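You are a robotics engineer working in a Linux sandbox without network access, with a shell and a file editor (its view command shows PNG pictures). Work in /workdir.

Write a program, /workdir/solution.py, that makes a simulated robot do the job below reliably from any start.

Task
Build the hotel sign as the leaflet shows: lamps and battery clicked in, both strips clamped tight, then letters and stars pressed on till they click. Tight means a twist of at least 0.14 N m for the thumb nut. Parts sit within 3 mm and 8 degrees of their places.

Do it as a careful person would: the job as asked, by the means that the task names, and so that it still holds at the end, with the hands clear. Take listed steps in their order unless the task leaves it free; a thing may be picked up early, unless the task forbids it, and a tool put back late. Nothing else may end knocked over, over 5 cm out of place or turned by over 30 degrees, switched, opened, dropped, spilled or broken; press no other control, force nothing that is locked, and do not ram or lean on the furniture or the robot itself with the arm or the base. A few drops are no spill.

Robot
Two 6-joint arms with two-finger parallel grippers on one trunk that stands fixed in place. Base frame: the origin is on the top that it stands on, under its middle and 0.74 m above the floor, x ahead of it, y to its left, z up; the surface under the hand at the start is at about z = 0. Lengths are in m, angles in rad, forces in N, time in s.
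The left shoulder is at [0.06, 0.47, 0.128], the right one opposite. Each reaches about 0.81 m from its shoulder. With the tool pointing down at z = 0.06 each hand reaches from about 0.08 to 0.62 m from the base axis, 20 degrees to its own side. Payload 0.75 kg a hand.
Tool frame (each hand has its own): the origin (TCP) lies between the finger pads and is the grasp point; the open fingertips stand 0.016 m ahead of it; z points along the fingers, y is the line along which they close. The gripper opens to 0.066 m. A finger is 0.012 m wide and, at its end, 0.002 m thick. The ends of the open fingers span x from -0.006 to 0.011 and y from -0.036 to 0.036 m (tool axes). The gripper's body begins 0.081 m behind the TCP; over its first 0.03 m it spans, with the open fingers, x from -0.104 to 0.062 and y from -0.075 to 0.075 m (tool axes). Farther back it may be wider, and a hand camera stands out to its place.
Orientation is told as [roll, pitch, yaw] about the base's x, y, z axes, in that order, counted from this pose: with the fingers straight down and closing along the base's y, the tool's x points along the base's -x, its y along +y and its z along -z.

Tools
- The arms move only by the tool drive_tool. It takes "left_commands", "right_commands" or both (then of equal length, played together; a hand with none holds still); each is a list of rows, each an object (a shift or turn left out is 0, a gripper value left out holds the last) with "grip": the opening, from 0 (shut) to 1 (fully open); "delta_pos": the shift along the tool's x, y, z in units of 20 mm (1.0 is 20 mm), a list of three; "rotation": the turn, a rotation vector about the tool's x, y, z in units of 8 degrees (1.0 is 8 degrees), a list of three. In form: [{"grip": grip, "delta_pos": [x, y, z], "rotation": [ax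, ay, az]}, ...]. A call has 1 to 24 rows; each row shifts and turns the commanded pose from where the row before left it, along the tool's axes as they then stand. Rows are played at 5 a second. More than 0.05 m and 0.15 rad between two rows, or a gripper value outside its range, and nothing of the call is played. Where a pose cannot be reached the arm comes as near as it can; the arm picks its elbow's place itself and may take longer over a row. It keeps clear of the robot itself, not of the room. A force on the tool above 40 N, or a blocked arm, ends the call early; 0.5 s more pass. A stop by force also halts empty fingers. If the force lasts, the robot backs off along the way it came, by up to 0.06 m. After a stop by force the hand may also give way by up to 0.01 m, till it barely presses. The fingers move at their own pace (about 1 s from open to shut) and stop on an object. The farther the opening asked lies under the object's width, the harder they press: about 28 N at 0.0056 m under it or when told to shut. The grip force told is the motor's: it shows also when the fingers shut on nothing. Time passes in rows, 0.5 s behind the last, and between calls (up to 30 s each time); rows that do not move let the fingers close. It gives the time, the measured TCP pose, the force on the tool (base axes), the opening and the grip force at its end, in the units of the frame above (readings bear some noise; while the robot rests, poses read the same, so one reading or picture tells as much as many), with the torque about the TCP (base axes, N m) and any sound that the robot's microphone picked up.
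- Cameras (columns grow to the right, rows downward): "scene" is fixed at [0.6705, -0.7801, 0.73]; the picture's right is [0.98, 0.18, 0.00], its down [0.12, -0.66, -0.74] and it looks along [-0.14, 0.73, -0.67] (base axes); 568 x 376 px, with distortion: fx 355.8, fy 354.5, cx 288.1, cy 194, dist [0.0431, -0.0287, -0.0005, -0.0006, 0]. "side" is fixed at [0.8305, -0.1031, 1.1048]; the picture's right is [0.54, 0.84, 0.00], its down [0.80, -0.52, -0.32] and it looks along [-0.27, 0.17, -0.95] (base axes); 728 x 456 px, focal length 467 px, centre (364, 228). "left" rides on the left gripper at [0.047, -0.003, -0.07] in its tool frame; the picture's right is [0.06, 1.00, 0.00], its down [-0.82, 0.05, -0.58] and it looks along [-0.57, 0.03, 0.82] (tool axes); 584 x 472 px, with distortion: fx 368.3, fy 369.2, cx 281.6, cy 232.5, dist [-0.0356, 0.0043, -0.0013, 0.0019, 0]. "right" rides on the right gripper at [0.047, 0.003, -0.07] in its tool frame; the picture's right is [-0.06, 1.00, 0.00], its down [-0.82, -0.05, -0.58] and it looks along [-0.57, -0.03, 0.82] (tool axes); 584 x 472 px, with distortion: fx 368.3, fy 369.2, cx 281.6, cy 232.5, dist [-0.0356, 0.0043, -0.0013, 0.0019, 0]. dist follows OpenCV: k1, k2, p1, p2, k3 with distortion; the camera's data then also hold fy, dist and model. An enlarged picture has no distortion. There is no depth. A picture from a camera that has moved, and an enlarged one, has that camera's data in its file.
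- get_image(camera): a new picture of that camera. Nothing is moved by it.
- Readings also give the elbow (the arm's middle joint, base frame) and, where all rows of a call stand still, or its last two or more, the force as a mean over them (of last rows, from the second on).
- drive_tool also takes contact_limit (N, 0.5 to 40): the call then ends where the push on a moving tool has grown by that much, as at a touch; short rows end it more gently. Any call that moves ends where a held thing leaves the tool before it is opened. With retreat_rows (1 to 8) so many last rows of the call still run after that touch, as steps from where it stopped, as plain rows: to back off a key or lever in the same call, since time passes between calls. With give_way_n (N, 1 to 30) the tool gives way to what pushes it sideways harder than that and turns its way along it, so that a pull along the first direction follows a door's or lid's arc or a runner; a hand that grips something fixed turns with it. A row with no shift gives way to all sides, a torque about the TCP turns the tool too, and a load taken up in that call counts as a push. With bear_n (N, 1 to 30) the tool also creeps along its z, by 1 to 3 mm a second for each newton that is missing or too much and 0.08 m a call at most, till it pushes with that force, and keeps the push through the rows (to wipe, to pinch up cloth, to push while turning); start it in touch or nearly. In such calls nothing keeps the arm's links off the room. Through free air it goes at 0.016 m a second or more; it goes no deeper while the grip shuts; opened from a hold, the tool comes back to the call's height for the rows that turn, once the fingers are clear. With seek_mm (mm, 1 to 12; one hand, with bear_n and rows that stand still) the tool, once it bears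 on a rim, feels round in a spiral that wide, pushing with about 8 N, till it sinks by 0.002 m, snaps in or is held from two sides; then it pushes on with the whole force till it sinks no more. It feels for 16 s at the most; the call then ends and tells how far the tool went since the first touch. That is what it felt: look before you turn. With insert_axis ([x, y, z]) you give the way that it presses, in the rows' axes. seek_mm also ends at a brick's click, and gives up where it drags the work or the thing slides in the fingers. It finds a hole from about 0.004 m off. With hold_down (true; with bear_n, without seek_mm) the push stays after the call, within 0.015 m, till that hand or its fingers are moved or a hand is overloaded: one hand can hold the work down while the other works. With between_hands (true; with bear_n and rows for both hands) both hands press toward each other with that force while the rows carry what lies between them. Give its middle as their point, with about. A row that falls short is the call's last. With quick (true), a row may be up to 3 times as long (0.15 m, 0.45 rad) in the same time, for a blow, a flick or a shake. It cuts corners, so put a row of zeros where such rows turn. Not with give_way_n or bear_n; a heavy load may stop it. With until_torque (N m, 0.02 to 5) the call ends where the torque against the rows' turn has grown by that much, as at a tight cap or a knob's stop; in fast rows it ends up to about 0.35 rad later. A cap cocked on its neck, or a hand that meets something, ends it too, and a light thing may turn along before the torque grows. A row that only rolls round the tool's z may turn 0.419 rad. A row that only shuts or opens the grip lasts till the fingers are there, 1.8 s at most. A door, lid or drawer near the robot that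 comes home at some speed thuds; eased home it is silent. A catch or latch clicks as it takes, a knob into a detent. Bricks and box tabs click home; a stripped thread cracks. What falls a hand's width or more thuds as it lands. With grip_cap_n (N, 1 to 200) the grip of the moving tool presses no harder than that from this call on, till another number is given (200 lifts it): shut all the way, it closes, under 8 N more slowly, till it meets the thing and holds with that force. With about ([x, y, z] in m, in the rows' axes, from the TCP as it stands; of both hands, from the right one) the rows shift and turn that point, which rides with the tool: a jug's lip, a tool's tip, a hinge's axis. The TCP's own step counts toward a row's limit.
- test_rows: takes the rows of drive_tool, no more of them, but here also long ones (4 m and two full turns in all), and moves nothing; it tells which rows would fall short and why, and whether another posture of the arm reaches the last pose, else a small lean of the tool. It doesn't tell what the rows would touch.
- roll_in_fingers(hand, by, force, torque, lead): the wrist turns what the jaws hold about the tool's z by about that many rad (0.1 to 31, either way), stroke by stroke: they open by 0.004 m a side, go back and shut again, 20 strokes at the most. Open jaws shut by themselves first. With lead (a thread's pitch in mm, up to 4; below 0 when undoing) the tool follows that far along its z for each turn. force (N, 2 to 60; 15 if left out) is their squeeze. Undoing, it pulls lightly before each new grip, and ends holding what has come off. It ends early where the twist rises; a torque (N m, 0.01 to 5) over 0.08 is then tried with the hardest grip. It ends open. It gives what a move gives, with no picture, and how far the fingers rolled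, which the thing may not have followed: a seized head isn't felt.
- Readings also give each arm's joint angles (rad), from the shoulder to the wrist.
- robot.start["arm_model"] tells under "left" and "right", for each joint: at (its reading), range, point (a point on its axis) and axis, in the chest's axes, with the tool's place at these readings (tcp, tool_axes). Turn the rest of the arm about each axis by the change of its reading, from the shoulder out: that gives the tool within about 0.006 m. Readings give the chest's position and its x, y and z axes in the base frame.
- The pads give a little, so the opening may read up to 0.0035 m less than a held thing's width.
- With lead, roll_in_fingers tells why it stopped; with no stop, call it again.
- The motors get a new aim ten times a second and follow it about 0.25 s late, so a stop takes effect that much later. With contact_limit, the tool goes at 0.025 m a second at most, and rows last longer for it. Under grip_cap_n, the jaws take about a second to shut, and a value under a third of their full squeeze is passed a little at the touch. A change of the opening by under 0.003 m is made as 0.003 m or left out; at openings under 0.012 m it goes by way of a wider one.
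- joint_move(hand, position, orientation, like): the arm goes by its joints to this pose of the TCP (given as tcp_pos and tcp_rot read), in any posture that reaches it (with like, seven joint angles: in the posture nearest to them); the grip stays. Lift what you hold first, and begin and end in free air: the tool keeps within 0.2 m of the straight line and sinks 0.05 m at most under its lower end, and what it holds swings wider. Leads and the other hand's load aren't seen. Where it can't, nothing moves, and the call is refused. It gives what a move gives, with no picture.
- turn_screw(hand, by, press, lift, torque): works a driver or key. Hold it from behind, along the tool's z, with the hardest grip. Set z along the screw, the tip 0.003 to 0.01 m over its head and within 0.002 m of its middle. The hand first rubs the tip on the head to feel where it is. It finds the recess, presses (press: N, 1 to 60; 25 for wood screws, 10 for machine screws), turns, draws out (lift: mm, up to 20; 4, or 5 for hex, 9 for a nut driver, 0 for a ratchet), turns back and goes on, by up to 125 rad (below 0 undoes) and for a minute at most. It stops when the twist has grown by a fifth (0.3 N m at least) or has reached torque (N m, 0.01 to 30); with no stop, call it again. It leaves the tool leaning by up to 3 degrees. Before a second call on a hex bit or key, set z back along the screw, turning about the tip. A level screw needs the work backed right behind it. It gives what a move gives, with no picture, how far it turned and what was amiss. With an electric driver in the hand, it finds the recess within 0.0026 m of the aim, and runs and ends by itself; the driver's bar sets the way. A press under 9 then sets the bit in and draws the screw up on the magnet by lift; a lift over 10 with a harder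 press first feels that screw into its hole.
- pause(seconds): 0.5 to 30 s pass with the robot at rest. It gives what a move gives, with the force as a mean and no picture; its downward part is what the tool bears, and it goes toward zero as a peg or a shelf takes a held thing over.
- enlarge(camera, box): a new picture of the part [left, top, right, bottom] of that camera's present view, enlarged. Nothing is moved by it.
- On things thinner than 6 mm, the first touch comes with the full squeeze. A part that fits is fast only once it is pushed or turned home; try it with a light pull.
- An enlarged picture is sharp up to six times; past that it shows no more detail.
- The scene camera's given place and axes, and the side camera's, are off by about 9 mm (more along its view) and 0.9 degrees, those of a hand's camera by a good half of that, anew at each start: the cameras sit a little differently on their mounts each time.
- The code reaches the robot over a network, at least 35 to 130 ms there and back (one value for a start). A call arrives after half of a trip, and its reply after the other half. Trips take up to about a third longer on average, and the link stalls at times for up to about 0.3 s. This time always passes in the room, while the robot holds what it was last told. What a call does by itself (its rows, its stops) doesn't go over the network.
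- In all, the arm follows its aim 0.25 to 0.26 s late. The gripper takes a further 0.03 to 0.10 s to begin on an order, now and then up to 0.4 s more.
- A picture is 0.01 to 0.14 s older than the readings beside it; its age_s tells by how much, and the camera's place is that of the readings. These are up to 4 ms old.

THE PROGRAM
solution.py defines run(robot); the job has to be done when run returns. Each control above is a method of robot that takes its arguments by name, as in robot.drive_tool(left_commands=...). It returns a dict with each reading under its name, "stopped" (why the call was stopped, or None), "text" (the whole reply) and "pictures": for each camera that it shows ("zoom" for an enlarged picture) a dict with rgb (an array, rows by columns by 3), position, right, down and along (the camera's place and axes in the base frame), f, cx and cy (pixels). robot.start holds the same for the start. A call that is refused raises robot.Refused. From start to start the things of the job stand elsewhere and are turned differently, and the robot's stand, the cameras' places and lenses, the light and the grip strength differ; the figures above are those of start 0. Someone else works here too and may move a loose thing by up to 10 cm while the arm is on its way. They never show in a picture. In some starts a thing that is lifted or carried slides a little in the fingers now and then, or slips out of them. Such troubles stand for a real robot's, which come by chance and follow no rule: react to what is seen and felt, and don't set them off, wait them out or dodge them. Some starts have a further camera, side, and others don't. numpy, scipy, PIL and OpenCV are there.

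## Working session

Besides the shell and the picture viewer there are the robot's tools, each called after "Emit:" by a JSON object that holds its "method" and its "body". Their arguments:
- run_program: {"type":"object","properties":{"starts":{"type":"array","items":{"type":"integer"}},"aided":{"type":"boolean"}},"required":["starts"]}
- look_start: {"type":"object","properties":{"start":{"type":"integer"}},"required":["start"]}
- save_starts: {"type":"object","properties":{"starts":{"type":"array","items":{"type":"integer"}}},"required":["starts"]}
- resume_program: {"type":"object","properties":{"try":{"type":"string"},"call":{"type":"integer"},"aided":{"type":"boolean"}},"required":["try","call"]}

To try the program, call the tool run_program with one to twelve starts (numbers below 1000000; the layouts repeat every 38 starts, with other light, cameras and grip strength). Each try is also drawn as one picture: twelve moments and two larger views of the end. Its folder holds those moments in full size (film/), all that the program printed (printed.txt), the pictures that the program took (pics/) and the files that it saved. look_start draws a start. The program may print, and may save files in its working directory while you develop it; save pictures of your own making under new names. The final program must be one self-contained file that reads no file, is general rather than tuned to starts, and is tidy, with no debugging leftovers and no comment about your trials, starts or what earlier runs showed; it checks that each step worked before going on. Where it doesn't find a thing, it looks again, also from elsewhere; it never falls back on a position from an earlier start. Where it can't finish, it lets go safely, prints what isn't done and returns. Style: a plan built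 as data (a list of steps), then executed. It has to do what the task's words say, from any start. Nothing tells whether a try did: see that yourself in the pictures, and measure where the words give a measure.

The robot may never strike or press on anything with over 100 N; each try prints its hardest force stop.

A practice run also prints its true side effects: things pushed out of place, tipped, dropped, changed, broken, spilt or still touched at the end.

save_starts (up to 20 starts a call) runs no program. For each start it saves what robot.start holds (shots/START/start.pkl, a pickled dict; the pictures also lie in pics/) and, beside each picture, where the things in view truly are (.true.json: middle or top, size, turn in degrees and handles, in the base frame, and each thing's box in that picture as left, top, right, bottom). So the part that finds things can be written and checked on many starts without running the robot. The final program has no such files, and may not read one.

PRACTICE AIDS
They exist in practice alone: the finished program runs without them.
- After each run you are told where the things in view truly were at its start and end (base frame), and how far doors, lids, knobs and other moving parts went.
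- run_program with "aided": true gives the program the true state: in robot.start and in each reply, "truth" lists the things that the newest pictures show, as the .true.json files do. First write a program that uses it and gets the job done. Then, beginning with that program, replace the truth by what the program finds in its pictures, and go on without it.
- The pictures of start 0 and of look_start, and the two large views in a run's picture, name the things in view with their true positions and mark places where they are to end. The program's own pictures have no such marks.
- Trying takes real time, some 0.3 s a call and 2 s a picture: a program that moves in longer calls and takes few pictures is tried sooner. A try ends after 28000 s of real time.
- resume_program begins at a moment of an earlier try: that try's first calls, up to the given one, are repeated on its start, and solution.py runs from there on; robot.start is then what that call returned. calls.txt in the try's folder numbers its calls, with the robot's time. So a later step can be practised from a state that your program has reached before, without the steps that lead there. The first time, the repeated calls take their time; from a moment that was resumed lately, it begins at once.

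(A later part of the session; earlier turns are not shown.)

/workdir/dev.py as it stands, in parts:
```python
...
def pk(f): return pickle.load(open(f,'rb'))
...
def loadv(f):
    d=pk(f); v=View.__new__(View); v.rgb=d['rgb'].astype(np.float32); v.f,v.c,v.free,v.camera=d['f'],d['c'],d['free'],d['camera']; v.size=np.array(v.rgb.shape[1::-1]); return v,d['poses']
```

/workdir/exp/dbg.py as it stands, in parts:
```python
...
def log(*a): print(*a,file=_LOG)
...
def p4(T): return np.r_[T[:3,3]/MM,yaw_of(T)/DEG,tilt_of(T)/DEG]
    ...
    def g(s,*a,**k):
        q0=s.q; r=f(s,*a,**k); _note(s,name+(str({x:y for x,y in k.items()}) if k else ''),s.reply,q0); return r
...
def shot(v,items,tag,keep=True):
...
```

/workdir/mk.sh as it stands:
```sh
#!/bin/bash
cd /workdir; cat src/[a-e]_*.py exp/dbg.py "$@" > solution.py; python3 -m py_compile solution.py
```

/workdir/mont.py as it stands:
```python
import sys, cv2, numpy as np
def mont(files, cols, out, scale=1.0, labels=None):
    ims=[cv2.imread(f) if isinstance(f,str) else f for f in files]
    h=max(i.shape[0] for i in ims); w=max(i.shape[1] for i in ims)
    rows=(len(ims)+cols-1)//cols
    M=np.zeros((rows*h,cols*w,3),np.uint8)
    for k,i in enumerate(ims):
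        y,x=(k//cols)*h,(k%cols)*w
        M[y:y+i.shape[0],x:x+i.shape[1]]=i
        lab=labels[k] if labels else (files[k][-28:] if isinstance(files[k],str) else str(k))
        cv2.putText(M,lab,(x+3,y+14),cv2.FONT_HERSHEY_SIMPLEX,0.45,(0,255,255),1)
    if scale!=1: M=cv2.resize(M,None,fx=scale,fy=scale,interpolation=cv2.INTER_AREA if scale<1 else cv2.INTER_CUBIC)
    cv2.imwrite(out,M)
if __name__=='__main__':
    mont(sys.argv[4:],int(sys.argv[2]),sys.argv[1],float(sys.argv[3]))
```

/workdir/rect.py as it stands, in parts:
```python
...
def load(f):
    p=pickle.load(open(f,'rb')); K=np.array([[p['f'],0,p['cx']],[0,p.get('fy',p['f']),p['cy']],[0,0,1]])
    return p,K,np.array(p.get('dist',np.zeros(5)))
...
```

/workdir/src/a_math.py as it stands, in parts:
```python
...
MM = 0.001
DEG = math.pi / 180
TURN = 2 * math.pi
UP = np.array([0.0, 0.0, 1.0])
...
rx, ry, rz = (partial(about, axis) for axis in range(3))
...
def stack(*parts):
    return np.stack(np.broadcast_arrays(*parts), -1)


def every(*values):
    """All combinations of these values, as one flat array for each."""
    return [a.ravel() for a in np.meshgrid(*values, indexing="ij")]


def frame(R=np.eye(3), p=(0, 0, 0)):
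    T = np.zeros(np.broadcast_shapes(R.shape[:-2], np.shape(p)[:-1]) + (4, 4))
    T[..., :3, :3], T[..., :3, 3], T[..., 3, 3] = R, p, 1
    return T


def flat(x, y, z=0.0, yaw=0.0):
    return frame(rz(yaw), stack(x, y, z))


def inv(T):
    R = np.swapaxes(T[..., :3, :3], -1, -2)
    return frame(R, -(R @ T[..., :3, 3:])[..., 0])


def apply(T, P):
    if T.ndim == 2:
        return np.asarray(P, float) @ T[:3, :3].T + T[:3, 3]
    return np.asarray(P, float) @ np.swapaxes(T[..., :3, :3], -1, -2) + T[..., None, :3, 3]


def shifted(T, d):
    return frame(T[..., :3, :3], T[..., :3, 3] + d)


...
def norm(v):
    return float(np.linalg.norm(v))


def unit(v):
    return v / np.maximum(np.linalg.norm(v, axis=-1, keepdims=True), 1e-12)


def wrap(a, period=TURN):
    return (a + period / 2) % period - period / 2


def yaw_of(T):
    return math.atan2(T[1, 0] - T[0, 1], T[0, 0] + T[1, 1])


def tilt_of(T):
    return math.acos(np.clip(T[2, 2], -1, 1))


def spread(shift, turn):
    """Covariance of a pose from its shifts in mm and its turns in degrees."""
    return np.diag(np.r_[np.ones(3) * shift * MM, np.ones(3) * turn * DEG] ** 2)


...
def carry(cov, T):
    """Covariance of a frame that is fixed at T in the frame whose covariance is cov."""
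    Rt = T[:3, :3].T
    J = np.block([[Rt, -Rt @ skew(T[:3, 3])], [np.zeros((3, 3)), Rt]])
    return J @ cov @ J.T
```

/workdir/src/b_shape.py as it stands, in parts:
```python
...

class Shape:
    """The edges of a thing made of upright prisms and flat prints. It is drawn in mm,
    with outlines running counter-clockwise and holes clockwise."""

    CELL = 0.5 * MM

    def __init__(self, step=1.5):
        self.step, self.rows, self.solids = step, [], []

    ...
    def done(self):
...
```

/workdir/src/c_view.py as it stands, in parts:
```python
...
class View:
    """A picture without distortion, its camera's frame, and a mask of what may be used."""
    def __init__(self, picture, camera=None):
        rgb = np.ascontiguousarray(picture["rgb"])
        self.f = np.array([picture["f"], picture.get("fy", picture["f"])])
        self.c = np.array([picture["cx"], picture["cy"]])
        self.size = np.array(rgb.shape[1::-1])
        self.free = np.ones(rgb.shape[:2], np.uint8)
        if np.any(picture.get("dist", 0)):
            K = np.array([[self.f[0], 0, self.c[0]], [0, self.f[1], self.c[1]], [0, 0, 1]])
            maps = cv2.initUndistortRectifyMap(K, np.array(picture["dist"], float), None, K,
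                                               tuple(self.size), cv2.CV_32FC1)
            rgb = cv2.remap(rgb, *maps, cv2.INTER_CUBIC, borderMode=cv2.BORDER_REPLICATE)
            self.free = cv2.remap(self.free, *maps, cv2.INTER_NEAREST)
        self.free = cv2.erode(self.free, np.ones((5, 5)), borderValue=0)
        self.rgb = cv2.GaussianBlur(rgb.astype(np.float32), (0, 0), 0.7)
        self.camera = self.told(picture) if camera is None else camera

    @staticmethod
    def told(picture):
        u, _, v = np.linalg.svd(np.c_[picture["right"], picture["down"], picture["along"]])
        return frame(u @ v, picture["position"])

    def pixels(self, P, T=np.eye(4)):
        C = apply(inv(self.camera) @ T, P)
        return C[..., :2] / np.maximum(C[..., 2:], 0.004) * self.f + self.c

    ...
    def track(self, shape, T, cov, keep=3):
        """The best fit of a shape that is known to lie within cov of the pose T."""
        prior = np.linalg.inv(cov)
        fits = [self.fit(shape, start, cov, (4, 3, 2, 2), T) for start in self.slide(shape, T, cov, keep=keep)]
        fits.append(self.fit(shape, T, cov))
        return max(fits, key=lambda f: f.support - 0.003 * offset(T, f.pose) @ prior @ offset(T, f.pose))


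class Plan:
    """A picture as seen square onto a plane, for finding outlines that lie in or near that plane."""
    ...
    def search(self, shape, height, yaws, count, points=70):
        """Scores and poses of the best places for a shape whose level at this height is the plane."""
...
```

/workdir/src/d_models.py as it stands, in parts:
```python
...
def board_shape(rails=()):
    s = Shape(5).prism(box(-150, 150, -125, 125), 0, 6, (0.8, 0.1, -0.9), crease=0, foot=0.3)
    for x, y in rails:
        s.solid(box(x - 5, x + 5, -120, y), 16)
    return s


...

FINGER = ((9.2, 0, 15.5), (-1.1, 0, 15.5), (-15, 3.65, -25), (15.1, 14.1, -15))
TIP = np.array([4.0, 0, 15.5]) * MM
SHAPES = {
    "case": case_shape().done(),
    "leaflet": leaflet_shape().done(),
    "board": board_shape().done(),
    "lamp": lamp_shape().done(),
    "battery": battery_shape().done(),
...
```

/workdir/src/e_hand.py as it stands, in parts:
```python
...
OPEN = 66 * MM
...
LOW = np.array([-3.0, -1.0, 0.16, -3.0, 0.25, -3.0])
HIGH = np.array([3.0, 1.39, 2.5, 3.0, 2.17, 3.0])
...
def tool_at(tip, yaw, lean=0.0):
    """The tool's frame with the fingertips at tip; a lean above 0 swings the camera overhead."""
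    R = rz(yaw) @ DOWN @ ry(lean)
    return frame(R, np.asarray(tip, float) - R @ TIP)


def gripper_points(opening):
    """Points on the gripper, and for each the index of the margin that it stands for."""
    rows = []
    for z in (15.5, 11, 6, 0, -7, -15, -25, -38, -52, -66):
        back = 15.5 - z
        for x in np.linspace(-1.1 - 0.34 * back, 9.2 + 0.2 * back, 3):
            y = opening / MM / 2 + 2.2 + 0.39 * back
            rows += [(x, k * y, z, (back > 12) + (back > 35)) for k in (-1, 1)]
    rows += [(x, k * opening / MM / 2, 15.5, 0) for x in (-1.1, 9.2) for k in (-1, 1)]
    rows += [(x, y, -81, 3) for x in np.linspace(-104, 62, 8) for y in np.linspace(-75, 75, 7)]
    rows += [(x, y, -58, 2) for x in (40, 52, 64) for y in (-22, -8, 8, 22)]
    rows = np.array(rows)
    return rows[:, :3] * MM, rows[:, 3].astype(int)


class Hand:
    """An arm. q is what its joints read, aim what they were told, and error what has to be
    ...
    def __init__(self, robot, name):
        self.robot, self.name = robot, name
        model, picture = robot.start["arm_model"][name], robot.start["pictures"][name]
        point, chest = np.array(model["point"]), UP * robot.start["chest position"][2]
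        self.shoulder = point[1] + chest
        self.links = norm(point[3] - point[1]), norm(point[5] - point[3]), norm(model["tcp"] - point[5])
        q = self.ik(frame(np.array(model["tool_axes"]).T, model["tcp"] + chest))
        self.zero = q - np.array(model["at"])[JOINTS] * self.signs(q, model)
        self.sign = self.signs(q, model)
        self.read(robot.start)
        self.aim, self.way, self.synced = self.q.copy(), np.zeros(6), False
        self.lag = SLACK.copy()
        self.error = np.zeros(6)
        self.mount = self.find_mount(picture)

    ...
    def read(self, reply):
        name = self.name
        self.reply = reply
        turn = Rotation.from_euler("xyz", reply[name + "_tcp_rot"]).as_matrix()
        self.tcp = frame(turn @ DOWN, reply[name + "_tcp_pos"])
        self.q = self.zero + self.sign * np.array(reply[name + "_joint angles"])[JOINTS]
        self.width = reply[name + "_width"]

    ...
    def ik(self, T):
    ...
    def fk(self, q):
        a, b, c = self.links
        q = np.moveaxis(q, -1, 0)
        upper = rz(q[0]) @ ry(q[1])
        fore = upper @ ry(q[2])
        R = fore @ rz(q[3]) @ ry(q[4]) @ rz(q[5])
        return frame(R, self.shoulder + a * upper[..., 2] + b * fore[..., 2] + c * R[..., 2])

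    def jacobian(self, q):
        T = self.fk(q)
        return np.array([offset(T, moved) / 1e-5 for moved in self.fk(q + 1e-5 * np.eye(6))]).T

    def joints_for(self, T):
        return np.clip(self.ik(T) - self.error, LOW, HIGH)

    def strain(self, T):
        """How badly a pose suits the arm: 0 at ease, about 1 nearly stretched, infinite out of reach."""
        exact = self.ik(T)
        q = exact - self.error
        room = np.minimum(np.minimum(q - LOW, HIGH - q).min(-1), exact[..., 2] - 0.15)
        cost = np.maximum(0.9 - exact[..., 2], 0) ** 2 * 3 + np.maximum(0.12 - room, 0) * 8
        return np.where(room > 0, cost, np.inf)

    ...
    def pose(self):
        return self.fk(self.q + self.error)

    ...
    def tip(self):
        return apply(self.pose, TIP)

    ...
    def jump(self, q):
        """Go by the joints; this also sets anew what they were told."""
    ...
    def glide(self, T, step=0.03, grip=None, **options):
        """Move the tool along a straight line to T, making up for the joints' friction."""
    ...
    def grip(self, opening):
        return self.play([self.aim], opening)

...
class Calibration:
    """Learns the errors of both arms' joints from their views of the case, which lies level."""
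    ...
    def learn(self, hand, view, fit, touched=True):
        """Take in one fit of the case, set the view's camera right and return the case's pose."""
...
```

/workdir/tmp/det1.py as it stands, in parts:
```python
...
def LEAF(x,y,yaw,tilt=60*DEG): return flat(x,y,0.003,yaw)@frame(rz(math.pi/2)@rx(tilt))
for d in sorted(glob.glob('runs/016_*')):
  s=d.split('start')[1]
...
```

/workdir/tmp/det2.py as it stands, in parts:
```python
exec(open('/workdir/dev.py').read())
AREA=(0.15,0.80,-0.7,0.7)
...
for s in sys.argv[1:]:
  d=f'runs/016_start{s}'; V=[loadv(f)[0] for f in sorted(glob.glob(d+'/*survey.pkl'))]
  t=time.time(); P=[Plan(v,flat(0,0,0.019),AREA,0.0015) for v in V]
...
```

```bash
cd /workdir && cat > src/f_world.py <<'E'


# ---------------------------------------------------------------- what stands where

AREA = (0.10, 0.80, -0.72, 0.68)
COUNT = {"case": 1, "leaflet": 1, "board": 2, "star strip": 1, "letter strip": 1, "bar": 2,
         "battery": 1, "nut": 2, "lamp": 4, **dict.fromkeys("HOTEL", 1), "star": 3}
SYMMETRY = {"board": 2, "bar": 2, "battery": 2, "lamp": 2, "H": 2, "O": 2, "star": 5, "nut": 24}
FURNITURE = ("case", "leaflet", "board")
MARGINS = (1, 2, 4, 7, 11, 14)
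LEVEL = spread((3, 3, 1.5), (0.7, 0.7, 4))
TILTED = spread((2, 2, 3), (12, 12, 4))


def leaning(x, y, yaw):
    """The frame of the leaflet with the middle of its lower edge at x, y."""
    return flat(x, y, 3 * MM, yaw) @ frame(rz(TURN / 4) @ rx(60 * DEG))


def level(T, z=None):
    return flat(*T[:2, 3], T[2, 3] if z is None else z, yaw_of(T))


class Thing:
    def __init__(self, kind, pose):
        self.kind, self.pose, self.shape = kind, pose, SHAPES[kind]

    @property
    def middle(self):
        return apply(self.pose, UP * self.shape.top / 2)

    def hull(self, view):
        return cv2.convexHull(view.pixels(self.shape.point, self.pose).astype(np.float32))


class Relief:
    """The height of everything on the table, on a grid of 1 mm, widened by each of the margins."""

    def __init__(self, things):
        self.corner = np.array(AREA[::2])
        size = np.round((np.array(AREA[1::2]) - self.corner) / MM).astype(int)
        height = np.zeros(size[::-1], np.float32)
        for thing in things:
            T, shape = thing.pose, thing.shape
            if tilt_of(T) < 5 * DEG:
                M = np.c_[T[:2, :2] * shape.CELL, T[:2, :2] @ shape.corner + T[:2, 3] - self.corner] / MM
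                layer = cv2.warpAffine(shape.height, M, tuple(size), flags=cv2.INTER_NEAREST, borderValue=-1)
                np.maximum(height, layer + np.float32(T[2, 3]), out=height)
            elif thing.kind != "leaflet":
                P = apply(T, shape.point)
                hull = cv2.convexHull(np.round((P[:, :2] - self.corner) / MM).astype(np.int32))
                np.maximum(height, cv2.fillConvexPoly(np.zeros_like(height), hull, P[:, 2].max()), out=height)
        self.maps = np.array([height] + [cv2.dilate(height, disc(r)) for r in MARGINS])
        self.leaflets = [inv(t.pose) for t in things if t.kind == "leaflet"]

    def height(self, P, margin=-1):
        j, i = np.moveaxis(np.round((P[..., :2] - self.corner) / MM).astype(int), -1, 0)
        return self.maps[margin + 1, i.clip(0, self.maps.shape[1] - 1), j.clip(0, self.maps.shape[2] - 1)]

    def from_leaflet(self, P):
        gap = np.full(P.shape[:-1], np.inf)
        for T in self.leaflets:
            local = apply(T, P)
            gap = np.minimum(gap, np.linalg.norm(local - local.clip((-0.21, 0, -0.01), (0.21, 0.297, 0)), axis=-1))
        return gap


class World:
    def __init__(self):
        self.things, self.reliefs = [], {}

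    def of(self, kind):
        return [t for t in self.things if t.kind == kind]

    def relief(self, *without):
        things = [t for t in self.things if t not in without]
        key = tuple((id(t), len(t.shape.solids), t.pose.round(3).tobytes()) for t in things)
        if key not in self.reliefs:
            self.reliefs = dict(list(self.reliefs.items())[-2:])
            self.reliefs[key] = Relief(things)
        return self.reliefs[key]

    def floor(self, kind, T):
        """The height at which a thing of this kind comes to lie at T."""
        if kind in FURNITURE:
            return 0.0
        ground = self.relief(*(t for t in self.things if t.kind not in FURNITURE))
        P = apply(T, SHAPES[kind].point)
        return float(np.percentile(ground.height(P if kind in RAILED else (P + 3 * T[:3, 3]) / 4), 97))

    def settle(self, view, kind, T, cov):
        """Fit a loose thing that is near T as one that lies level, or else as one that is tilted."""
        shape = SHAPES[kind]
        if kind == "leaflet" or tilt_of(T) > 60 * DEG:
            return view.track(shape, T, cov + spread(2, 1))
        pivot, eye = flat(0, 0, -shape.top), view.camera[:3, 3]
        ray = apply(T, UP * shape.top) - eye
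        rest = level(T)
        for _ in range(2):
            z = self.floor(kind, rest)
            rest = flat(*(eye + ray * (z + shape.top - eye[2]) / ray[2])[:2], z, yaw_of(T))
        fit = view.track(shape, rest, cov + carry(LEVEL, pivot), 2)
        if kind in FURNITURE + RAILED[:2] or not 0.25 < fit.support < 0.9:
            return fit
        starts = [fit.pose] + [T] * (tilt_of(T) > 5 * DEG)
        tilted = max((view.track(shape, S, cov + carry(TILTED, pivot), 3) for S in starts), key=lambda f: f.support)
        return tilted if tilted.support > fit.support + 0.07 and tilt_of(tilted.pose) > 5 * DEG else fit

    def guesses(self, view, kind):
        """Places in a picture where a thing of this kind may be, each with a score."""
        shape, fold = SHAPES[kind], SYMMETRY.get(kind, 1)
        if kind == "leaflet":
            plans = [Plan(view, leaning(x, 0, a * DEG), (-0.6, 0.6, -0.15, 0.4), 4 * MM)
                     for x, a in zip(*every((0.26, 0.29, 0.32, 0.35, 0.38), (-14, 0, 14)))]
            found = [g for plan in plans for g in plan.search(shape, 0, np.arange(-9, 10, 3) * DEG, 1, 100)]
            return [(s, leaning(*(T[:3, 3] - T[:3, 1] * (T[2, 3] - 3 * MM) / T[2, 1])[:2], yaw_of(T) - TURN / 4))
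                    for s, T in sorted(found, key=lambda g: -g[0])[:3]]
        radius = norm(shape.high - shape.low) / 2
        cell = 1.5 * MM if radius < 0.1 else 4 * MM
        z, height = {"case": (14 * MM, 14 * MM), "board": (6 * MM, 6 * MM)}.get(kind, (19 * MM, shape.top))
        if (z, cell) not in view.plans:
            view.plans[z, cell] = Plan(view, flat(0, 0, z), AREA, cell)
        count = math.ceil(TURN / fold * radius / (2.5 * cell))
        return view.plans[z, cell].search(shape, height, np.arange(count) * TURN / fold / count, 8,
                                          50 if radius < 0.1 else 110)

    def find(self, views, wanted, doubt=spread(0, 0), anywhere=False):
        """Look in these pictures for so many more things of each kind, and note them."""
        guesses = [(score, kind, view, T) for kind in wanted if wanted[kind] > 0 for view in views
                   for score, T in self.guesses(view, kind) if score > 0.3 and not self.taken(view, kind, T, anywhere)]
        fits, tried = [], dict.fromkeys(wanted, 0)
        for score, kind, view, T in sorted(guesses, key=lambda g: -g[0]):
            if tried[kind] < 4 + 3 * wanted[kind]:
                tried[kind] += 1
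                fit = self.settle(view, kind, T, doubt)
                if kind == "case":
                    fit = max(fit, self.settle(view, kind, fit.pose @ flat(0, 0, 0, math.pi), doubt), key=lambda f: f.support)
                if fit.support > 0.6 and fit.share > (0.3 if kind in FURNITURE else 0.6):
                    fits.append((fit.support * min(fit.share, 1) ** 0.5 * len(SHAPES[kind].point) ** 0.15, kind, view, fit))
        wanted, found = dict(wanted), []
        for _, kind, view, fit in sorted(fits, key=lambda f: -f[0]):
            if wanted[kind] > 0 and not self.taken(view, kind, fit.pose, anywhere):
                wanted[kind] -= 1
                found.append(Thing(kind, fit.pose))
                self.things.append(found[-1])
                found[-1].fit = fit
        return found

    def taken(self, view, kind, T, anywhere):
        """Whether something known already shows where this thing would be."""
        uv = tuple(view.pixels(UP * SHAPES[kind].top, T))
        if kind in ("case", "leaflet"):
            return False
        if kind == "board":
            return any(norm(t.pose[:3, 3] - T[:3, 3]) < 0.25 for t in self.things if t.kind in ("board", "case"))
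        others = (t for t in self.things if t.kind != "board" and not (anywhere and t.kind == "case"))
        return any(cv2.pointPolygonTest(t.hull(view), uv, True) > -4 for t in others)
E
python3 - <<'E'
s=open('/workdir/src/b_shape.py').read()
s=s.replace('''class Shape:''','''def disc(radius):
    return cv2.getStructuringElement(cv2.MORPH_ELLIPSE, (2 * radius + 1,) * 2)


class Shape:''')
open('/workdir/src/b_shape.py','w').write(s)
s=open('/workdir/src/d_models.py').read()
s=s.replace('''FINGER = (''','''RAILED = ("letter strip", "star strip", "bar")
TRAY = board_shape(((-110, 120), (-25, 120), (100, 20))).done()
FINGER = (''')
open('/workdir/src/d_models.py','w').write(s)
s=open('/workdir/src/c_view.py').read()
s=s.replace("        self.camera = self.told(picture) if camera is None else camera\n","        self.camera, self.plans = self.told(picture) if camera is None else camera, {}\n")
open('/workdir/src/c_view.py','w').write(s)
s=open('/workdir/dev.py').read()
s=s.replace("[a-d]_","[a-h]_").replace("v.size=np.array(v.rgb.shape[1::-1]);","v.size=np.array(v.rgb.shape[1::-1]); v.plans={};")
open('/workdir/dev.py','w').write(s)
E
cat > tmp/det3.py <<'E'
exec(open('/workdir/dev.py').read())
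for d in sorted(glob.glob('runs/016_*')):
  s=d.split('start')[1]
  V=[loadv(f)[0] for f in sorted(glob.glob(d+'/*survey.pkl'))]; w=World(); t=time.time()
  w.things.append(Thing('case',level(loadv(f'{d}/v014_cal.pkl')[1][0],0)))
  out=w.find([V[0],V[4]],{'leaflet':1},spread((12,8,8),2))+w.find(V,{'board':2},spread((3,3,1),1))
  print(s,'%.1fs'%(time.time()-t),' | '.join('%s %.2f/%.2f (%d,%d,%d) %.0f %.0f'%(o.kind,o.fit.support,o.fit.share,*(o.pose[:3,3]*1000),yaw_of(o.pose)/DEG,tilt_of(o.pose)/DEG) for o in out))
E
python3 tmp/det3.py
```

```text
0 1.9s leaflet 0.80/0.50 (328,-141,5) 79 59 | board 0.94/0.56 (533,295,0) -0 0 | board 0.96/0.50 (536,-335,0) -0 0
13 1.6s leaflet 0.78/0.44 (303,-123,5) 79 61 | board 0.93/0.55 (539,-338,0) -1 1 | board 0.75/0.72 (532,298,0) 0 0
14 1.6s leaflet 0.70/0.37 (279,-40,3) 96 58 | board 0.97/0.48 (475,247,-3) -0 0 | board 0.79/0.70 (499,-381,1) 0 0
19 1.4s board 0.84/0.71 (526,294,1) -0 0 | board 0.95/0.54 (524,-334,0) -1 0
21 1.5s leaflet 0.75/0.49 (312,-118,3) 92 60 | board 0.80/0.63 (547,-372,0) 1 0 | board 0.90/0.49 (522,203,0) 0 1
24 1.7s leaflet 0.72/0.42 (311,-33,3) 97 59 | board 0.85/0.56 (526,190,2) -1 1 | board 0.90/0.50 (528,-432,1) 1 0
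25 1.4s board 0.94/0.51 (484,-384,0) -0 0 | board 0.84/0.47 (478,248,0) -0 0
27 1.7s leaflet 0.77/0.57 (341,134,13) 93 61 | board 0.84/0.70 (529,347,0) -0 0 | board 0.74/0.77 (529,-283,0) -1 0
31 1.4s leaflet 0.76/0.41 (295,-133,3) 100 61 | board 0.91/0.52 (535,-434,1) -1 0 | board 0.84/0.46 (540,203,-3) -0 1
35 1.5s leaflet 0.80/0.40 (301,-81,11) 87 62 | board 0.93/0.74 (541,319,-2) 176 1 | board 0.94/0.53 (528,-333,-1) 0 0
36 1.6s leaflet 0.77/0.35 (290,-79,15) 90 63 | board 0.90/0.44 (529,200,-1) 178 1 | board 0.76/0.59 (524,-429,0) -1 1
8 1.8s leaflet 0.81/0.69 (377,-168,9) 98 60 | board 0.84/0.69 (526,295,-1) 0 1 | board 0.96/0.41 (557,-339,0) 4 0
```

```bash
cd /workdir && cat > tmp/leaf3.py <<'E'
exec(open('/workdir/dev.py').read())
out={}
for s in range(38):
    st=pk(f'shots/{s}/start.pkl'); w=World(); res=[]
    for cam in ('side','scene'):
        v=View(st['pictures'][cam]); tr=json.load(open(f'shots/{s}/pics/000_{cam}.true.json'))['things']
        c=[t for t in tr if 'case' in t['name']]
        if c:
            C=flat(*c[0]['centre'][:2],0,c[0]['yaw']*DEG); f=v.track(SHAPES['case'],C,spread((15,15,10),(0.5,0.5,1)))
            if f.support>0.4: v.camera=shifted(v.camera,C[:3,3]-f.pose[:3,3])
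        for sc,T in w.guesses(v,'leaflet'):
            f=v.track(SHAPES['leaflet'],T,spread((12,8,8),2)); res.append((f.support*f.share**.5,f.pose,cam))
    b=max(res,key=lambda r:r[0]); T=b[1]; p=T[:3,3]-T[:3,1]*(T[2,3]-0.003)/T[2,1]; out[s]=(p[0],p[1],yaw_of(T)-TURN/4)
    print(s,b[2],'%.2f (%d,%d) %.0f'%(b[0],p[0]*1000,p[1]*1000,yaw_of(T)/DEG-90),end=' ; ' if s%4<3 else '\n')
pickle.dump(out,open('tmp/leaflets.pkl','wb'))
E
python3 tmp/leaf3.py
```

```text
0 scene 0.83 (339,-157) -9 ; 1 scene 0.80 (304,-70) 3 ; 2 scene 0.76 (319,-154) 1 ; 3 scene 0.83 (293,-92) 7
4 scene 0.80 (337,-70) 9 ; 5 side 0.87 (308,-165) -11 ; 6 scene 0.81 (328,-125) -4 ; 7 scene 0.81 (348,-115) 7
8 side 0.81 (348,-135) 2 ; 9 scene 0.81 (317,75) 3 ; 10 side 0.81 (312,-168) 13 ; 11 scene 0.78 (338,37) -3
12 scene 0.77 (310,-32) 3 ; 13 scene 0.78 (307,-131) -10 ; 14 scene 0.72 (304,-58) 8 ; 15 scene 0.83 (330,-123) 3
16 side 0.79 (352,-7) -0 ; 17 scene 0.80 (323,-138) 10 ; 18 side 0.81 (341,-102) 5 ; 19 side 0.80 (297,-67) 0
20 scene 0.78 (313,-83) 10 ; 21 side 0.76 (317,-120) 3 ; 22 scene 0.74 (325,-47) -6 ; 23 scene 0.78 (308,-134) -5
24 side 0.74 (319,-23) 8 ; 25 side 0.74 (279,-81) 1 ; 26 side 0.79 (324,-109) 2 ; 27 side 0.79 (343,141) 4
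28 scene 0.77 (303,-64) -4 ; 29 scene 0.70 (318,-70) -5 ; 30 side 0.81 (361,-131) -1 ; 31 scene 0.85 (311,-146) 12
32 scene 0.83 (298,-183) -4 ; 33 side 0.79 (318,-57) 14 ; 34 scene 0.83 (338,-135) 7 ; 35 side 0.76 (306,-77) -3
36 side 0.83 (301,-81) 2 ; 37 side 0.88 (313,56) -2 ; 
```

```bash
cd /workdir && cat >> dev.py <<'E'
class FakeRobot:
    def __init__(s,n): s.start=pk(f'/workdir/shots/{n}/start.pkl')
E
cat > tmp/arm.py <<'E'
exec(open('/workdir/dev.py').read())
h=Hand(FakeRobot(8),'right'); LF=pk('tmp/leaflets.pkl'); print(h.links,h.zero,h.sign,h.shoulder)
def gaps(q,T):
    up=rz(q[0])@ry(q[1]); el=h.shoulder+h.links[0]*up[:,2]; wr=el+h.links[1]*(up@ry(q[2]))[:,2]
    knee=h.shoulder+0.3*(up@ry(-math.atan2(.06,.3)))[:,2]; out=[]
    for a,b in ((h.shoulder,el),(h.shoulder,knee),(el,wr)):
        P=np.linspace(a,b,60); L=apply(inv(T),P); d=L-L.clip((-0.21,0,-0.003),(0.21,0.297,0)); k=np.linalg.norm(d,axis=1).argmin()
        out.append('%3.0f@%.2f'%(norm(d[k])*1000,k/59)+str(np.round(-(d[k]@T[:3,:3].T@up)[:2]*1000).astype(int)))
    return out
for d in sorted(glob.glob('runs/016_*')):
    s=int(d.split('start')[1]); hh=Hand(FakeRobot(s),'right')
    for n in ('v003_cal','v004_cal'):
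        v,_=loadv(f'{d}/{n}.pkl'); q=hh.ik(v.camera@inv(hh.mount))
        print(s,n,q[:3],gaps(q,leaning(*LF[s])),gaps(q,leaning(0.377,-0.168,8*DEG)) if s==8 else '')
E
python3 tmp/arm.py
```

```text
(0.3059150372243901, 0.30000823322035675, 0.19971634885506995) [ 0.    0.2  -0.19 -0.   -0.    0.  ] [1. 1. 1. 1. 1. 1.] [ 0.06 -0.47  0.13]
0 v003_cal [0.92 1.13 0.33] ['  0@0.75[0 0]', '  0@0.69[0 0]', ' 45@0.00[12 34]'] 
0 v004_cal [0.79 1.04 0.69] ['  6@0.64[3 5]', ' 22@0.69[10 20]', ' 78@0.00[14 55]'] 
13 v003_cal [1.   1.02 0.53] [' 16@0.66[ 7 15]', ' 37@0.71[18 32]', ' 71@0.00[18 57]'] 
13 v004_cal [0.78 0.9  0.9 ] [' 58@0.63[26 52]', ' 76@0.68[35 67]', '117@0.00[10 84]'] 
14 v003_cal [0.83 0.8  0.74] [' 65@0.81[57 30]', '109@0.78[103  32]', ' 86@0.00[57 30]'] 
14 v004_cal [0.71 0.45 1.6 ] ['146@0.69[134  58]', '182@0.59[169  58]', '106@0.46[-2 57]'] 
19 v003_cal [0.87 1.11 0.33] [' 41@0.78[16 38]', ' 59@0.81[23 55]', ' 78@0.00[15 51]'] 
19 v004_cal [0.72 0.84 1.06] [' 92@0.76[31 86]', '115@0.75[75 86]', '118@0.00[31 86]'] 
21 v003_cal [0.81 0.77 0.87] [' 35@0.71[35  6]', ' 77@0.68[74  7]', ' 92@0.00[45 21]'] 
21 v004_cal [0.67 0.42 1.65] ['110@0.63[105  31]', '144@0.56[138  31]', '109@0.39[-7 35]'] 
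24 v003_cal [0.69 1.02 0.4 ] [' 80@0.92[21 77]', '105@0.90[69 78]', ' 84@0.00[19 77]'] 
24 v004_cal [0.62 0.62 1.39] ['154@0.80[120  97]', '192@0.73[163  97]', '124@0.36[16 95]'] 
25 v003_cal [0.92 0.91 0.58] [' 49@0.73[20 45]', ' 73@0.73[52 50]', ' 93@0.00[16 59]'] 
25 v004_cal [0.85 0.6  1.4 ] [' 98@0.69[76 62]', '131@0.64[114  62]', '123@0.20[15 62]'] 
27 v003_cal [0.95 1.11 0.36] ['168@1.00[ 61 105]', '204@1.00[120 104]', '101@0.46[38 93]'] 
27 v004_cal [1.02 1.31 0.16] ['143@1.00[20 61]', '162@1.00[40 78]', ' 53@0.46[22 48]'] 
31 v003_cal [0.7  0.91 0.6 ] [' 11@0.73[10 -4]', ' 51@0.71[ 47 -19]', ' 73@0.00[18 22]'] 
31 v004_cal [0.61 0.57 1.45] [' 77@0.66[ 75 -15]', '115@0.61[111 -15]', '105@0.25[13 18]'] 
35 v003_cal [1.02 1.01 0.55] [' 22@0.80[10 20]', ' 54@0.81[47 25]', ' 56@0.00[14 41]'] 
35 v004_cal [0.78 0.88 0.96] [' 77@0.76[30 71]', '101@0.75[67 74]', '105@0.00[23 74]'] 
36 v003_cal [0.76 0.88 0.6 ] [' 59@0.76[21 56]', ' 86@0.75[64 56]', ' 94@0.00[21 56]'] 
36 v004_cal [0.71 0.51 1.52] ['120@0.68[101  65]', '153@0.61[136  66]', '122@0.32[ 4 65]'] 
8 v003_cal [0.94 1.05 0.35] ['  7@0.90[ 6 -3]', ' 48@0.80[ 35 -31]', ' 23@0.00[14  8]'] [' 30@1.00[ 26 -15]', ' 79@0.92[ 65 -44]', ' 25@0.08[23 -4]']
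8 v004_cal [0.92 1.03 0.44] ['  9@0.86[ 8 -5]', ' 49@0.78[ 37 -32]', ' 29@0.00[18 10]'] [' 33@0.98[ 29 -15]', ' 82@0.90[ 67 -45]', ' 29@0.08[26 -2]']
```

```bash
cd /workdir && python3 - <<'E'
import pickle,cv2,numpy as np
from mont import mont
ims=[]
for s,c,b in ((23,'scene',(0,20,240,260)),(31,'scene',(0,0,240,240)),(0,'side',(10,60,330,280)),(31,'side',(460,0,728,240))):
    st=pickle.load(open(f'shots/{s}/start.pkl','rb')); im=st['pictures'][c]['rgb'][b[1]:b[3],b[0]:b[2],::-1]
    im=(255*(im/255.)**0.55).astype(np.uint8); ims.append(cv2.resize(im,None,fx=2.4,fy=2.4,interpolation=cv2.INTER_CUBIC))
mont(ims,2,'tmp/m.png')
E
```

```text
(no output)
```

View /workdir/tmp/m.png

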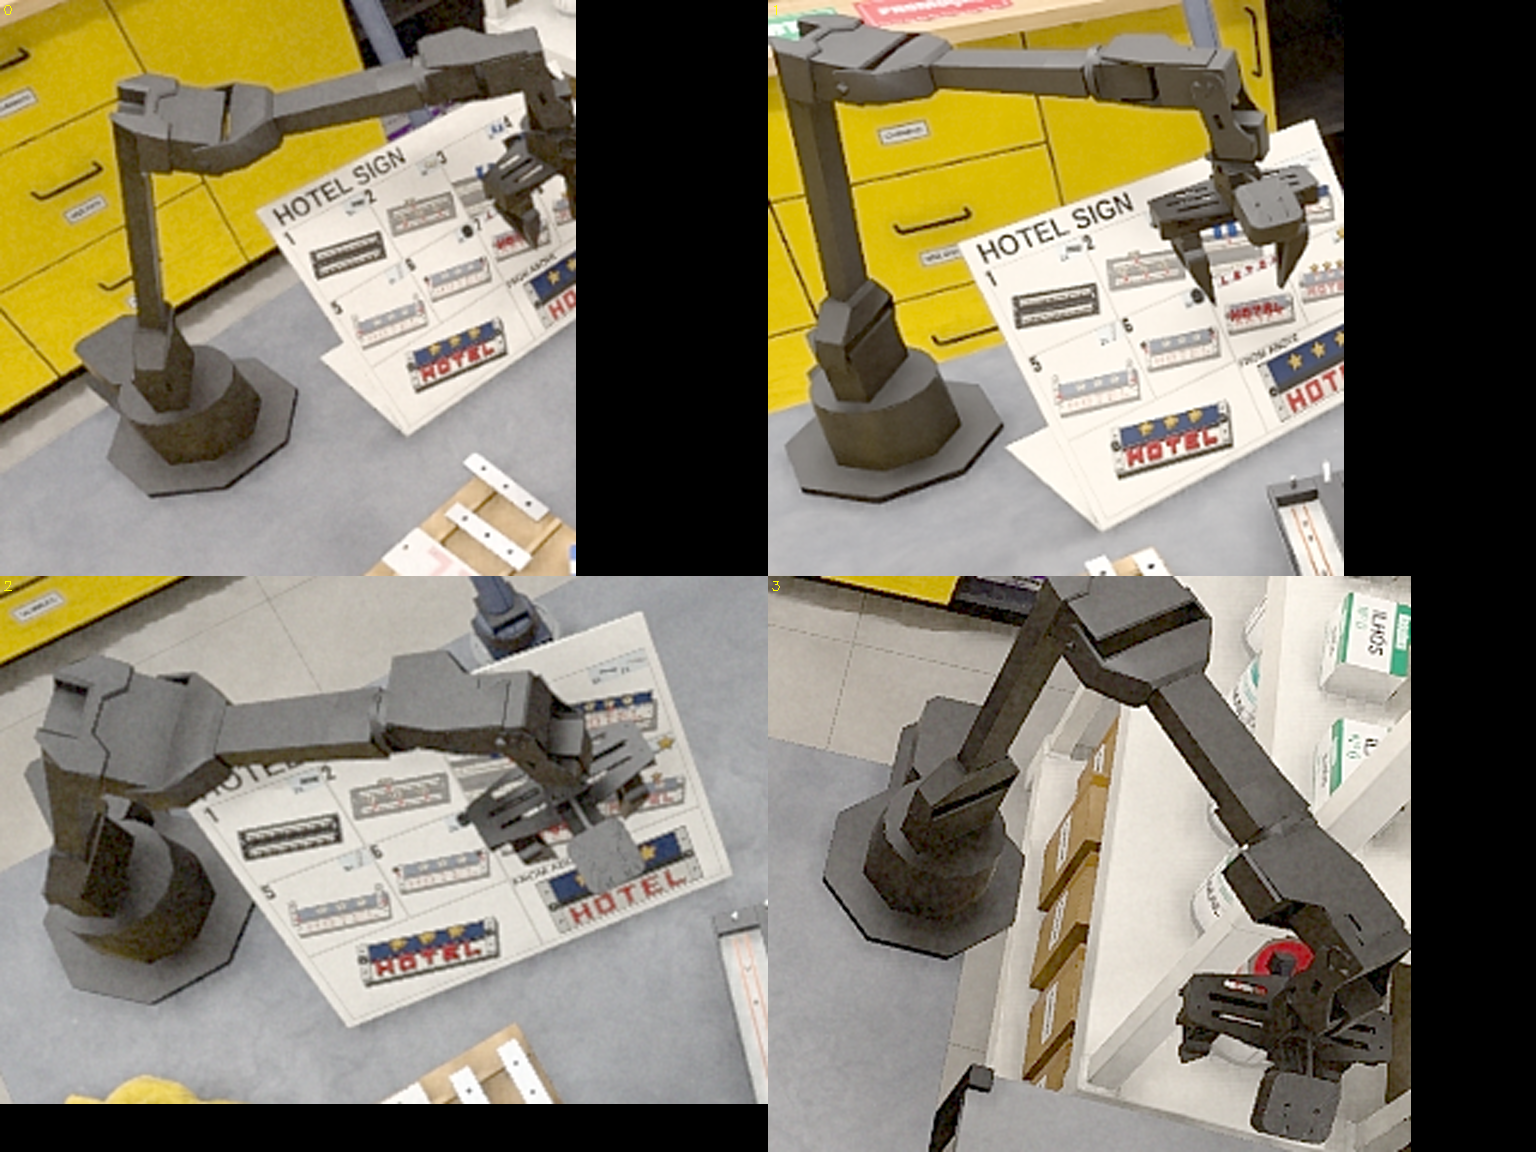

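```bash
cd /workdir && python3 - <<'E'
s=open('src/e_hand.py').read()
s=s.replace("(back > 12) + (back > 35))","(back > 12) + 2 * (back > 35))").replace("(x, y, -81, 3)","(x, y, -81, 4)").replace("(x, y, -58, 2)","(x, y, -58, 3)")
s=s.replace('''    def jacobian(self, q):''','''    def spheres(self, q):
        """Middles and radii of spheres that enclose the arm's links."""
        upper = rz(q[..., 0]) @ ry(q[..., 1])
        elbow = self.shoulder + self.links[0] * upper[..., 2]
        knee = self.shoulder + 0.3 * (upper @ ry(-math.atan2(0.06, 0.3)))[..., 2]
        wrist = elbow + self.links[1] * (upper @ ry(q[..., 2]))[..., 2]
        tool = self.fk(q)
        chain = ((self.shoulder, knee, np.linspace(0.4, 1, 11), 0.022), (knee, elbow, (0.5, 1), 0.038),
                 (elbow, wrist, (0.08, 0.16), 0.036), (elbow, wrist, np.linspace(0.25, 1, 10), 0.03),
                 (wrist, tool[..., :3, 3], (0.15, 0.3, 0.45), 0.04))
        middles = [a + t * (b - a) for a, b, steps, _ in chain for t in steps]
        return np.stack(middles, -2), np.array([r for _, _, steps, r in chain for _ in steps])

    def jacobian(self, q):''')
s=s.replace('''        self.error = np.zeros(6)
''','''        self.error, self.side = np.zeros(6), np.sign(self.shoulder[1])
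        self.load, self.hold, self.parked = None, None, False
''')
open('src/e_hand.py','w').write(s)

s=open('src/f_world.py').read()
s=s.replace('''

class World:''','''
    def gaps(self, hand, T, opening):
        """How far the gripper stays above the table's things, with three margins, and how far
        gripper and arm stay from the leaflet."""
        points, margin = gripper_points(opening)
        P = apply(T, points)
        bottom = P[..., 2] - np.take(MARGINS, margin) * 0.4 * MM
        above = [(bottom - self.height(P, np.minimum(margin + k, 5))).min(-1) for k in range(3)]
        middles, radii = hand.spheres(hand.ik(T))
        beside = np.minimum(self.from_leaflet(P).min(-1) - 5 * MM, (self.from_leaflet(middles) - radii).min(-1))
        return above, beside

    def cost(self, hand, T, opening, wary=6 * MM):
        """How awkward each of these poses of the tool is; infinite where it can't be taken."""
        cost = hand.strain(T)
        reached = np.isfinite(cost)
        if reached.any():
            above, beside = self.gaps(hand, T[reached], opening)
            extra = 0.5 * (above[1] < 0) + 0.3 * (above[2] < 0) + 40 * np.maximum(wary + 0.015 - beside, 0)
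            cost[reached] += np.where((above[0] < 0) | (beside < wary), np.inf, extra)
        return cost


class World:''')
s=s.replace('''    def of(self, kind):
        return [t for t in self.things if t.kind == kind]
''','''    def of(self, kind):
        return [t for t in self.things if t.kind == kind]

    def mark_tray(self):
        """The board that the strips lie on has rails."""
        for board in self.of("board"):
            for strip in self.of("star strip"):
                x, y, _ = apply(inv(board.pose), strip.pose[:3, 3])
                if abs(x) < 0.15 and abs(y) < 0.125 and board.shape is not TRAY:
                    board.shape, board.pose = TRAY, board.pose @ flat(0, 0, 0, math.pi * (y > 0))
''')
s=s.replace('''                found[-1].fit = fit
''','''                found[-1].fit = fit
''')
open('src/f_world.py','w').write(s)
E
cat > src/g_scout.py <<'E'


# ---------------------------------------------------------------- getting about and looking round

class Trouble(Exception):
    """Something did not go as it should; the step may be tried again."""


CLEAR = 0.075
LOOKOUTS = ((0.52, 0.30, 0.42), (0.60, 0.18, 0.30), (0.60, 0.40, 0.30), (0.40, 0.38, 0.30), (0.40, 0.14, 0.30))
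FURTHER = ((0.66, 0.28, 0.24), (0.50, 0.28, 0.24), (0.52, 0.08, 0.26), (0.34, 0.28, 0.26), (0.64, 0.06, 0.26),
           (0.52, 0.46, 0.26), (0.64, 0.48, 0.26), (0.28, 0.48, 0.28), (0.40, 0.02, 0.26), (0.50, 0.58, 0.30))


class Scout:
    """Moves the hands through free air and keeps the picture of the world up to date."""

    def __init__(self, robot):
        self.robot, self.world = robot, World()
        self.hands = self.left, self.right = Hand(robot, "left"), Hand(robot, "right")
        self.calibration = Calibration(self.hands)
        self.expected = dict(COUNT)

    @property
    def case(self):
        return self.world.of("case")[0]

    def missing(self, *kinds):
        return {kind: self.expected[kind] - len(self.world.of(kind)) for kind in kinds or self.expected}

    # moving

    def headroom(self, hand, path):
        """The least room that a hand and its load have along a path of joint angles."""
        relief = self.world.relief(hand.load)
        q = np.vstack([np.linspace(a, b, 4 + int(14 * np.abs(b - a).max())) for a, b in zip(path, path[1:])])
        T = hand.fk(q + hand.error)
        above, beside = relief.gaps(hand, T, hand.width)
        room = np.minimum(above[2] - 0.012, beside - 0.006)
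        if hand.load:
            P = apply(T @ hand.hold, hand.load.shape.point[::7])
            room = np.minimum(room, np.minimum(P[..., 2] - relief.height(P, 5), relief.from_leaflet(P)).min(-1) - 0.012)
        return room.min() - min(room[0], room[-1], 0)

    def travel(self, hand, T):
        """Take a hand to T by its joints, raising the arm on the way as far as is needed."""
        for other in self.hands:
            if other is not hand:
                self.park(other)
        self.swing(hand, T)

    def swing(self, hand, T):
        self.rise(hand)
        start, goal, paths = hand.q, hand.joints_for(T), []
        for lift in (0, 0.08, 0.16, 0.3, 0.5):
            up = np.array([0, -lift, 0, 0, 0, 0])
            paths += [[start, goal]] if not lift else [[start, goal + up, goal], [start, start + up, goal],
                                                        [start, start + up, goal + up, goal]]
        for q in max(paths, key=lambda path: min(self.headroom(hand, path), -1e-4))[1:]:
            hand.jump(np.clip(q, LOW, HIGH) + hand.lag.mean(0))
        hand.parked = False
        if hand.reply["stopped"] and norm(hand.q - goal) > 0.1:
            raise Trouble("the arm was stopped on its way")

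    def rise(self, hand, height=CLEAR):
        if hand.tip[2] < height - 0.008:
            hand.glide(shifted(hand.pose, UP * (height - hand.tip[2])))

    def park(self, hand):
        if not hand.parked:
            self.swing(hand, tool_at((0.37, 0.45 * hand.side, 0.22), hand.side * -0.3))
            hand.parked = True

    # looking

    def viewpoint(self, hand, point, distance, slant=0.0, heading=None):
        """A pose from which the hand's camera has this point in its view."""
        yaw, lean, far = every(np.arange(24) * 15 * DEG, np.arange(-15, 41, 5) * DEG, (1, 1.2, 1.5))
        T = tool_at((0, 0, 0), yaw, lean)
        camera = T @ hand.mount
        ray = camera[:, :3, :3] @ unit(np.array([0, -0.1, 1]))
        T = shifted(T, np.asarray(point) - (distance * far)[:, None] * ray - camera[:, :3, 3])
        cost = 3 * np.abs(np.arccos(-ray[:, 2]) - slant) + 4 * (far - 1) + 0.2 * np.abs(hand.ik(T) - hand.q).max(1)
        cost += 0.4 * self.world.relief().cost(hand, T, OPEN, 0.025)
        cost += np.where(apply(T, TIP[None])[:, 0, 2] < CLEAR, np.inf, 0)
        if heading is not None:
            cost += 2 * np.abs(wrap(yaw - heading))
        return T[cost.argmin()] if np.isfinite(cost.min()) else None

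    def peek(self, hand, point, distance, slant=0.0, heading=None):
        """Go and take a picture of a point; a list with that picture, or an empty one."""
        T = self.viewpoint(hand, point, distance, slant, heading)
        if T is None:
            return []
        self.travel(hand, T)
        if hand.width < OPEN - 4 * MM:
            hand.grip(OPEN)
        return [hand.look()]

    def see_case(self, hand, view, doubt=spread((3, 3, 0.5), (0.3, 0.3, 1)), touched=True):
        """Find the case in a picture, anew if it has been moved, and learn from it."""
        case = self.case
        unsure = self.calibration.unsure(hand, case.pose)
        fit = view.track(case.shape, case.pose, doubt + unsure)
        if fit.support < 0.62:
            starts = [case.pose] + [T for _, T in self.world.guesses(view, case.kind, case.shape)[:3]]
            starts += [T @ flat(0, 0, 0, math.pi) for T in starts[1:]]
            wide = spread((8, 8, 1), (0.3, 0.3, 3)) + unsure
            other = max((view.track(case.shape, level(T, 0), wide) for T in starts), key=lambda f: f.support * f.share ** 0.3)
            fit = other if other.support > max(fit.support + 0.08, 0.6) else fit
        if fit.support < 0.5:
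            return None
        seen = self.calibration.learn(hand, view, fit, touched)
        case.pose = level(seen, 0)
        return seen

    def calibrate(self, hand):
        heading = math.atan2(*(self.case.pose[:3, 3] - hand.shoulder)[1::-1])
        seen = 0
        for distance, slant, turn in ((0.25, 30, 0.9), (0.22, 45, 0), (0.25, 30, -0.9), (0.3, 15, 1.6), (0.3, 15, -1.6)):
            if seen < 3:
                for view in self.peek(hand, self.case.pose[:3, 3], distance, slant * DEG, heading + turn * hand.side):
                    seen += self.see_case(hand, view, touched=False) is not None
        if seen < 2:
            raise Trouble(f"the {hand.name} hand's camera can't make out the case")

    def find_case(self):
        for hand in (self.right, self.left):
            for y in (-0.04, -0.16, 0.08):
                for view in self.peek(hand, (0.52, y, 0), 0.36, 20 * DEG):
                    unsure = self.calibration.unsure(hand, flat(0.52, y))
                    if self.world.find([view], {"case": 1}, np.diag([1, 1, 60, 1, 1, 1]) @ spread(1, 0) + np.diag(np.diag(unsure)) * 0.5):
                        return self.see_case(hand, view, spread(8, 3))
        raise Trouble("the case is nowhere to be seen")

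    def find_leaflet(self, hand):
        """The arms pass close over the leaflet's corners, so its place has to be known well."""
        world = self.world
        rough = world.of("leaflet")
        middle = np.mean([apply(t.pose, (0, 0.06, 0)) for t in rough], 0)
        for shift in (0, 0.12, -0.12):
            views = self.peek(hand, middle + (0, shift, 0), 0.36, 15 * DEG)
            if world.find(views, {"leaflet": 1}, spread((10, 4, 4), 1.5)):
                world.things = [t for t in world.things if t not in rough]
                return

    def find_all(self, views):
        world = self.world
        world.find(views, self.missing("board"), spread((3, 3, 1), 1))
        world.find(views, self.missing(*RAILED[:2]), spread((3, 3, 8), 0))
        world.mark_tray()
        world.find(views, {kind: n for kind, n in self.missing().items() if kind not in FURNITURE})

    def survey(self):
        world = self.world
        if not world.find([View(self.robot.start["pictures"]["scene"])], {"leaflet": 1}, spread((12, 8, 8), 2)):
            world.things += [Thing("leaflet", leaning(x, y, 0)) for x in (0.29, 0.35) for y in (-0.17, 0.17)]
        self.find_case()
        for hand in (self.right, self.left):
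            self.calibrate(hand)
            if hand is self.right:
                self.find_leaflet(hand)
            self.find_all([view for x, y, distance in LOOKOUTS
                           for view in self.peek(hand, (x, y * hand.side, 0), distance)])
        for hand in self.hands:
            for x, y, distance in FURTHER:
                if self.lacks(hand):
                    self.find_all(self.peek(hand, (x, y * hand.side, 0), distance))

    def lacks(self, hand):
        return any(n > 0 for n in self.missing().values())
E
python3 - <<'E'
s=open('/workdir/src/f_world.py').read()
s=s.replace('''    def guesses(self, view, kind):''','''    def guesses(self, view, kind, shape=None):''').replace("shape, fold = SHAPES[kind], SYMMETRY.get(kind, 1)","shape, fold = shape or SHAPES[kind], SYMMETRY.get(kind, 1)")
open('/workdir/src/f_world.py','w').write(s)
s=open('/workdir/src/g_scout.py').read()
s=s.replace('''                    unsure = self.calibration.unsure(hand, flat(0.52, y))
                    if self.world.find([view], {"case": 1}, np.diag([1, 1, 60, 1, 1, 1]) @ spread(1, 0) + np.diag(np.diag(unsure)) * 0.5):
''','''                    if self.world.find([view], {"case": 1}, spread((5, 5, 8), (4, 4, 0))):
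''')
open('/workdir/src/g_scout.py','w').write(s)
s=open('/workdir/exp/dbg.py').read()
s+='''
def dump(sc,name='world.pkl'):
    pickle.dump(dict(things=[(t.kind,t.pose,t.shape is TRAY) for t in sc.world.things],state=sc.calibration.state),open(name,'wb'))
_look=Hand.look
def look(s):
    v=_look(s); _LAST[:]=[v]; return v
_LAST=[]; Hand.look=look
_find=World.find
def find(s,views,wanted,*a,**k):
    t=time.process_time(); out=_find(s,views,wanted,*a,**k)
    if any(n>0 for n in wanted.values()): log('  find %.1fs'%(time.process_time()-t),{k:n for k,n in wanted.items() if n>0},' | '.join('%s %.2f/%.2f %s'%(o.kind,o.fit.support,o.fit.share,p4(o.pose).round().astype(int)) for o in out))
    return out
World.find=find
_all=Scout.find_all
def find_all(s,views):
    _all(s,views)
    for v in views: shot(v,[(t.shape,t.pose) for t in s.world.things],'survey')
Scout.find_all=find_all
_sc=Scout.see_case
def see_case(s,h,v,*a,**k):
    T=_sc(s,h,v,*a,**k); log('  case',None if T is None else p4(T),'err',h.error/DEG)
    if T is None: shot(v,[(s.case.shape,s.case.pose)],'nocase')
    return T
Scout.see_case=see_case
'''
open('/workdir/exp/dbg.py','w').write(s)
E
sed -i 's/\[a-e\]_/[a-h]_/' mk.sh
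cat > exp/e11.py <<'E'
def run(robot):
    s=Scout(robot); s.survey(); dump(s); print({k:n for k,n in s.missing().items() if n})
E
./mk.sh exp/e11.py
```

```text
(no output)
```

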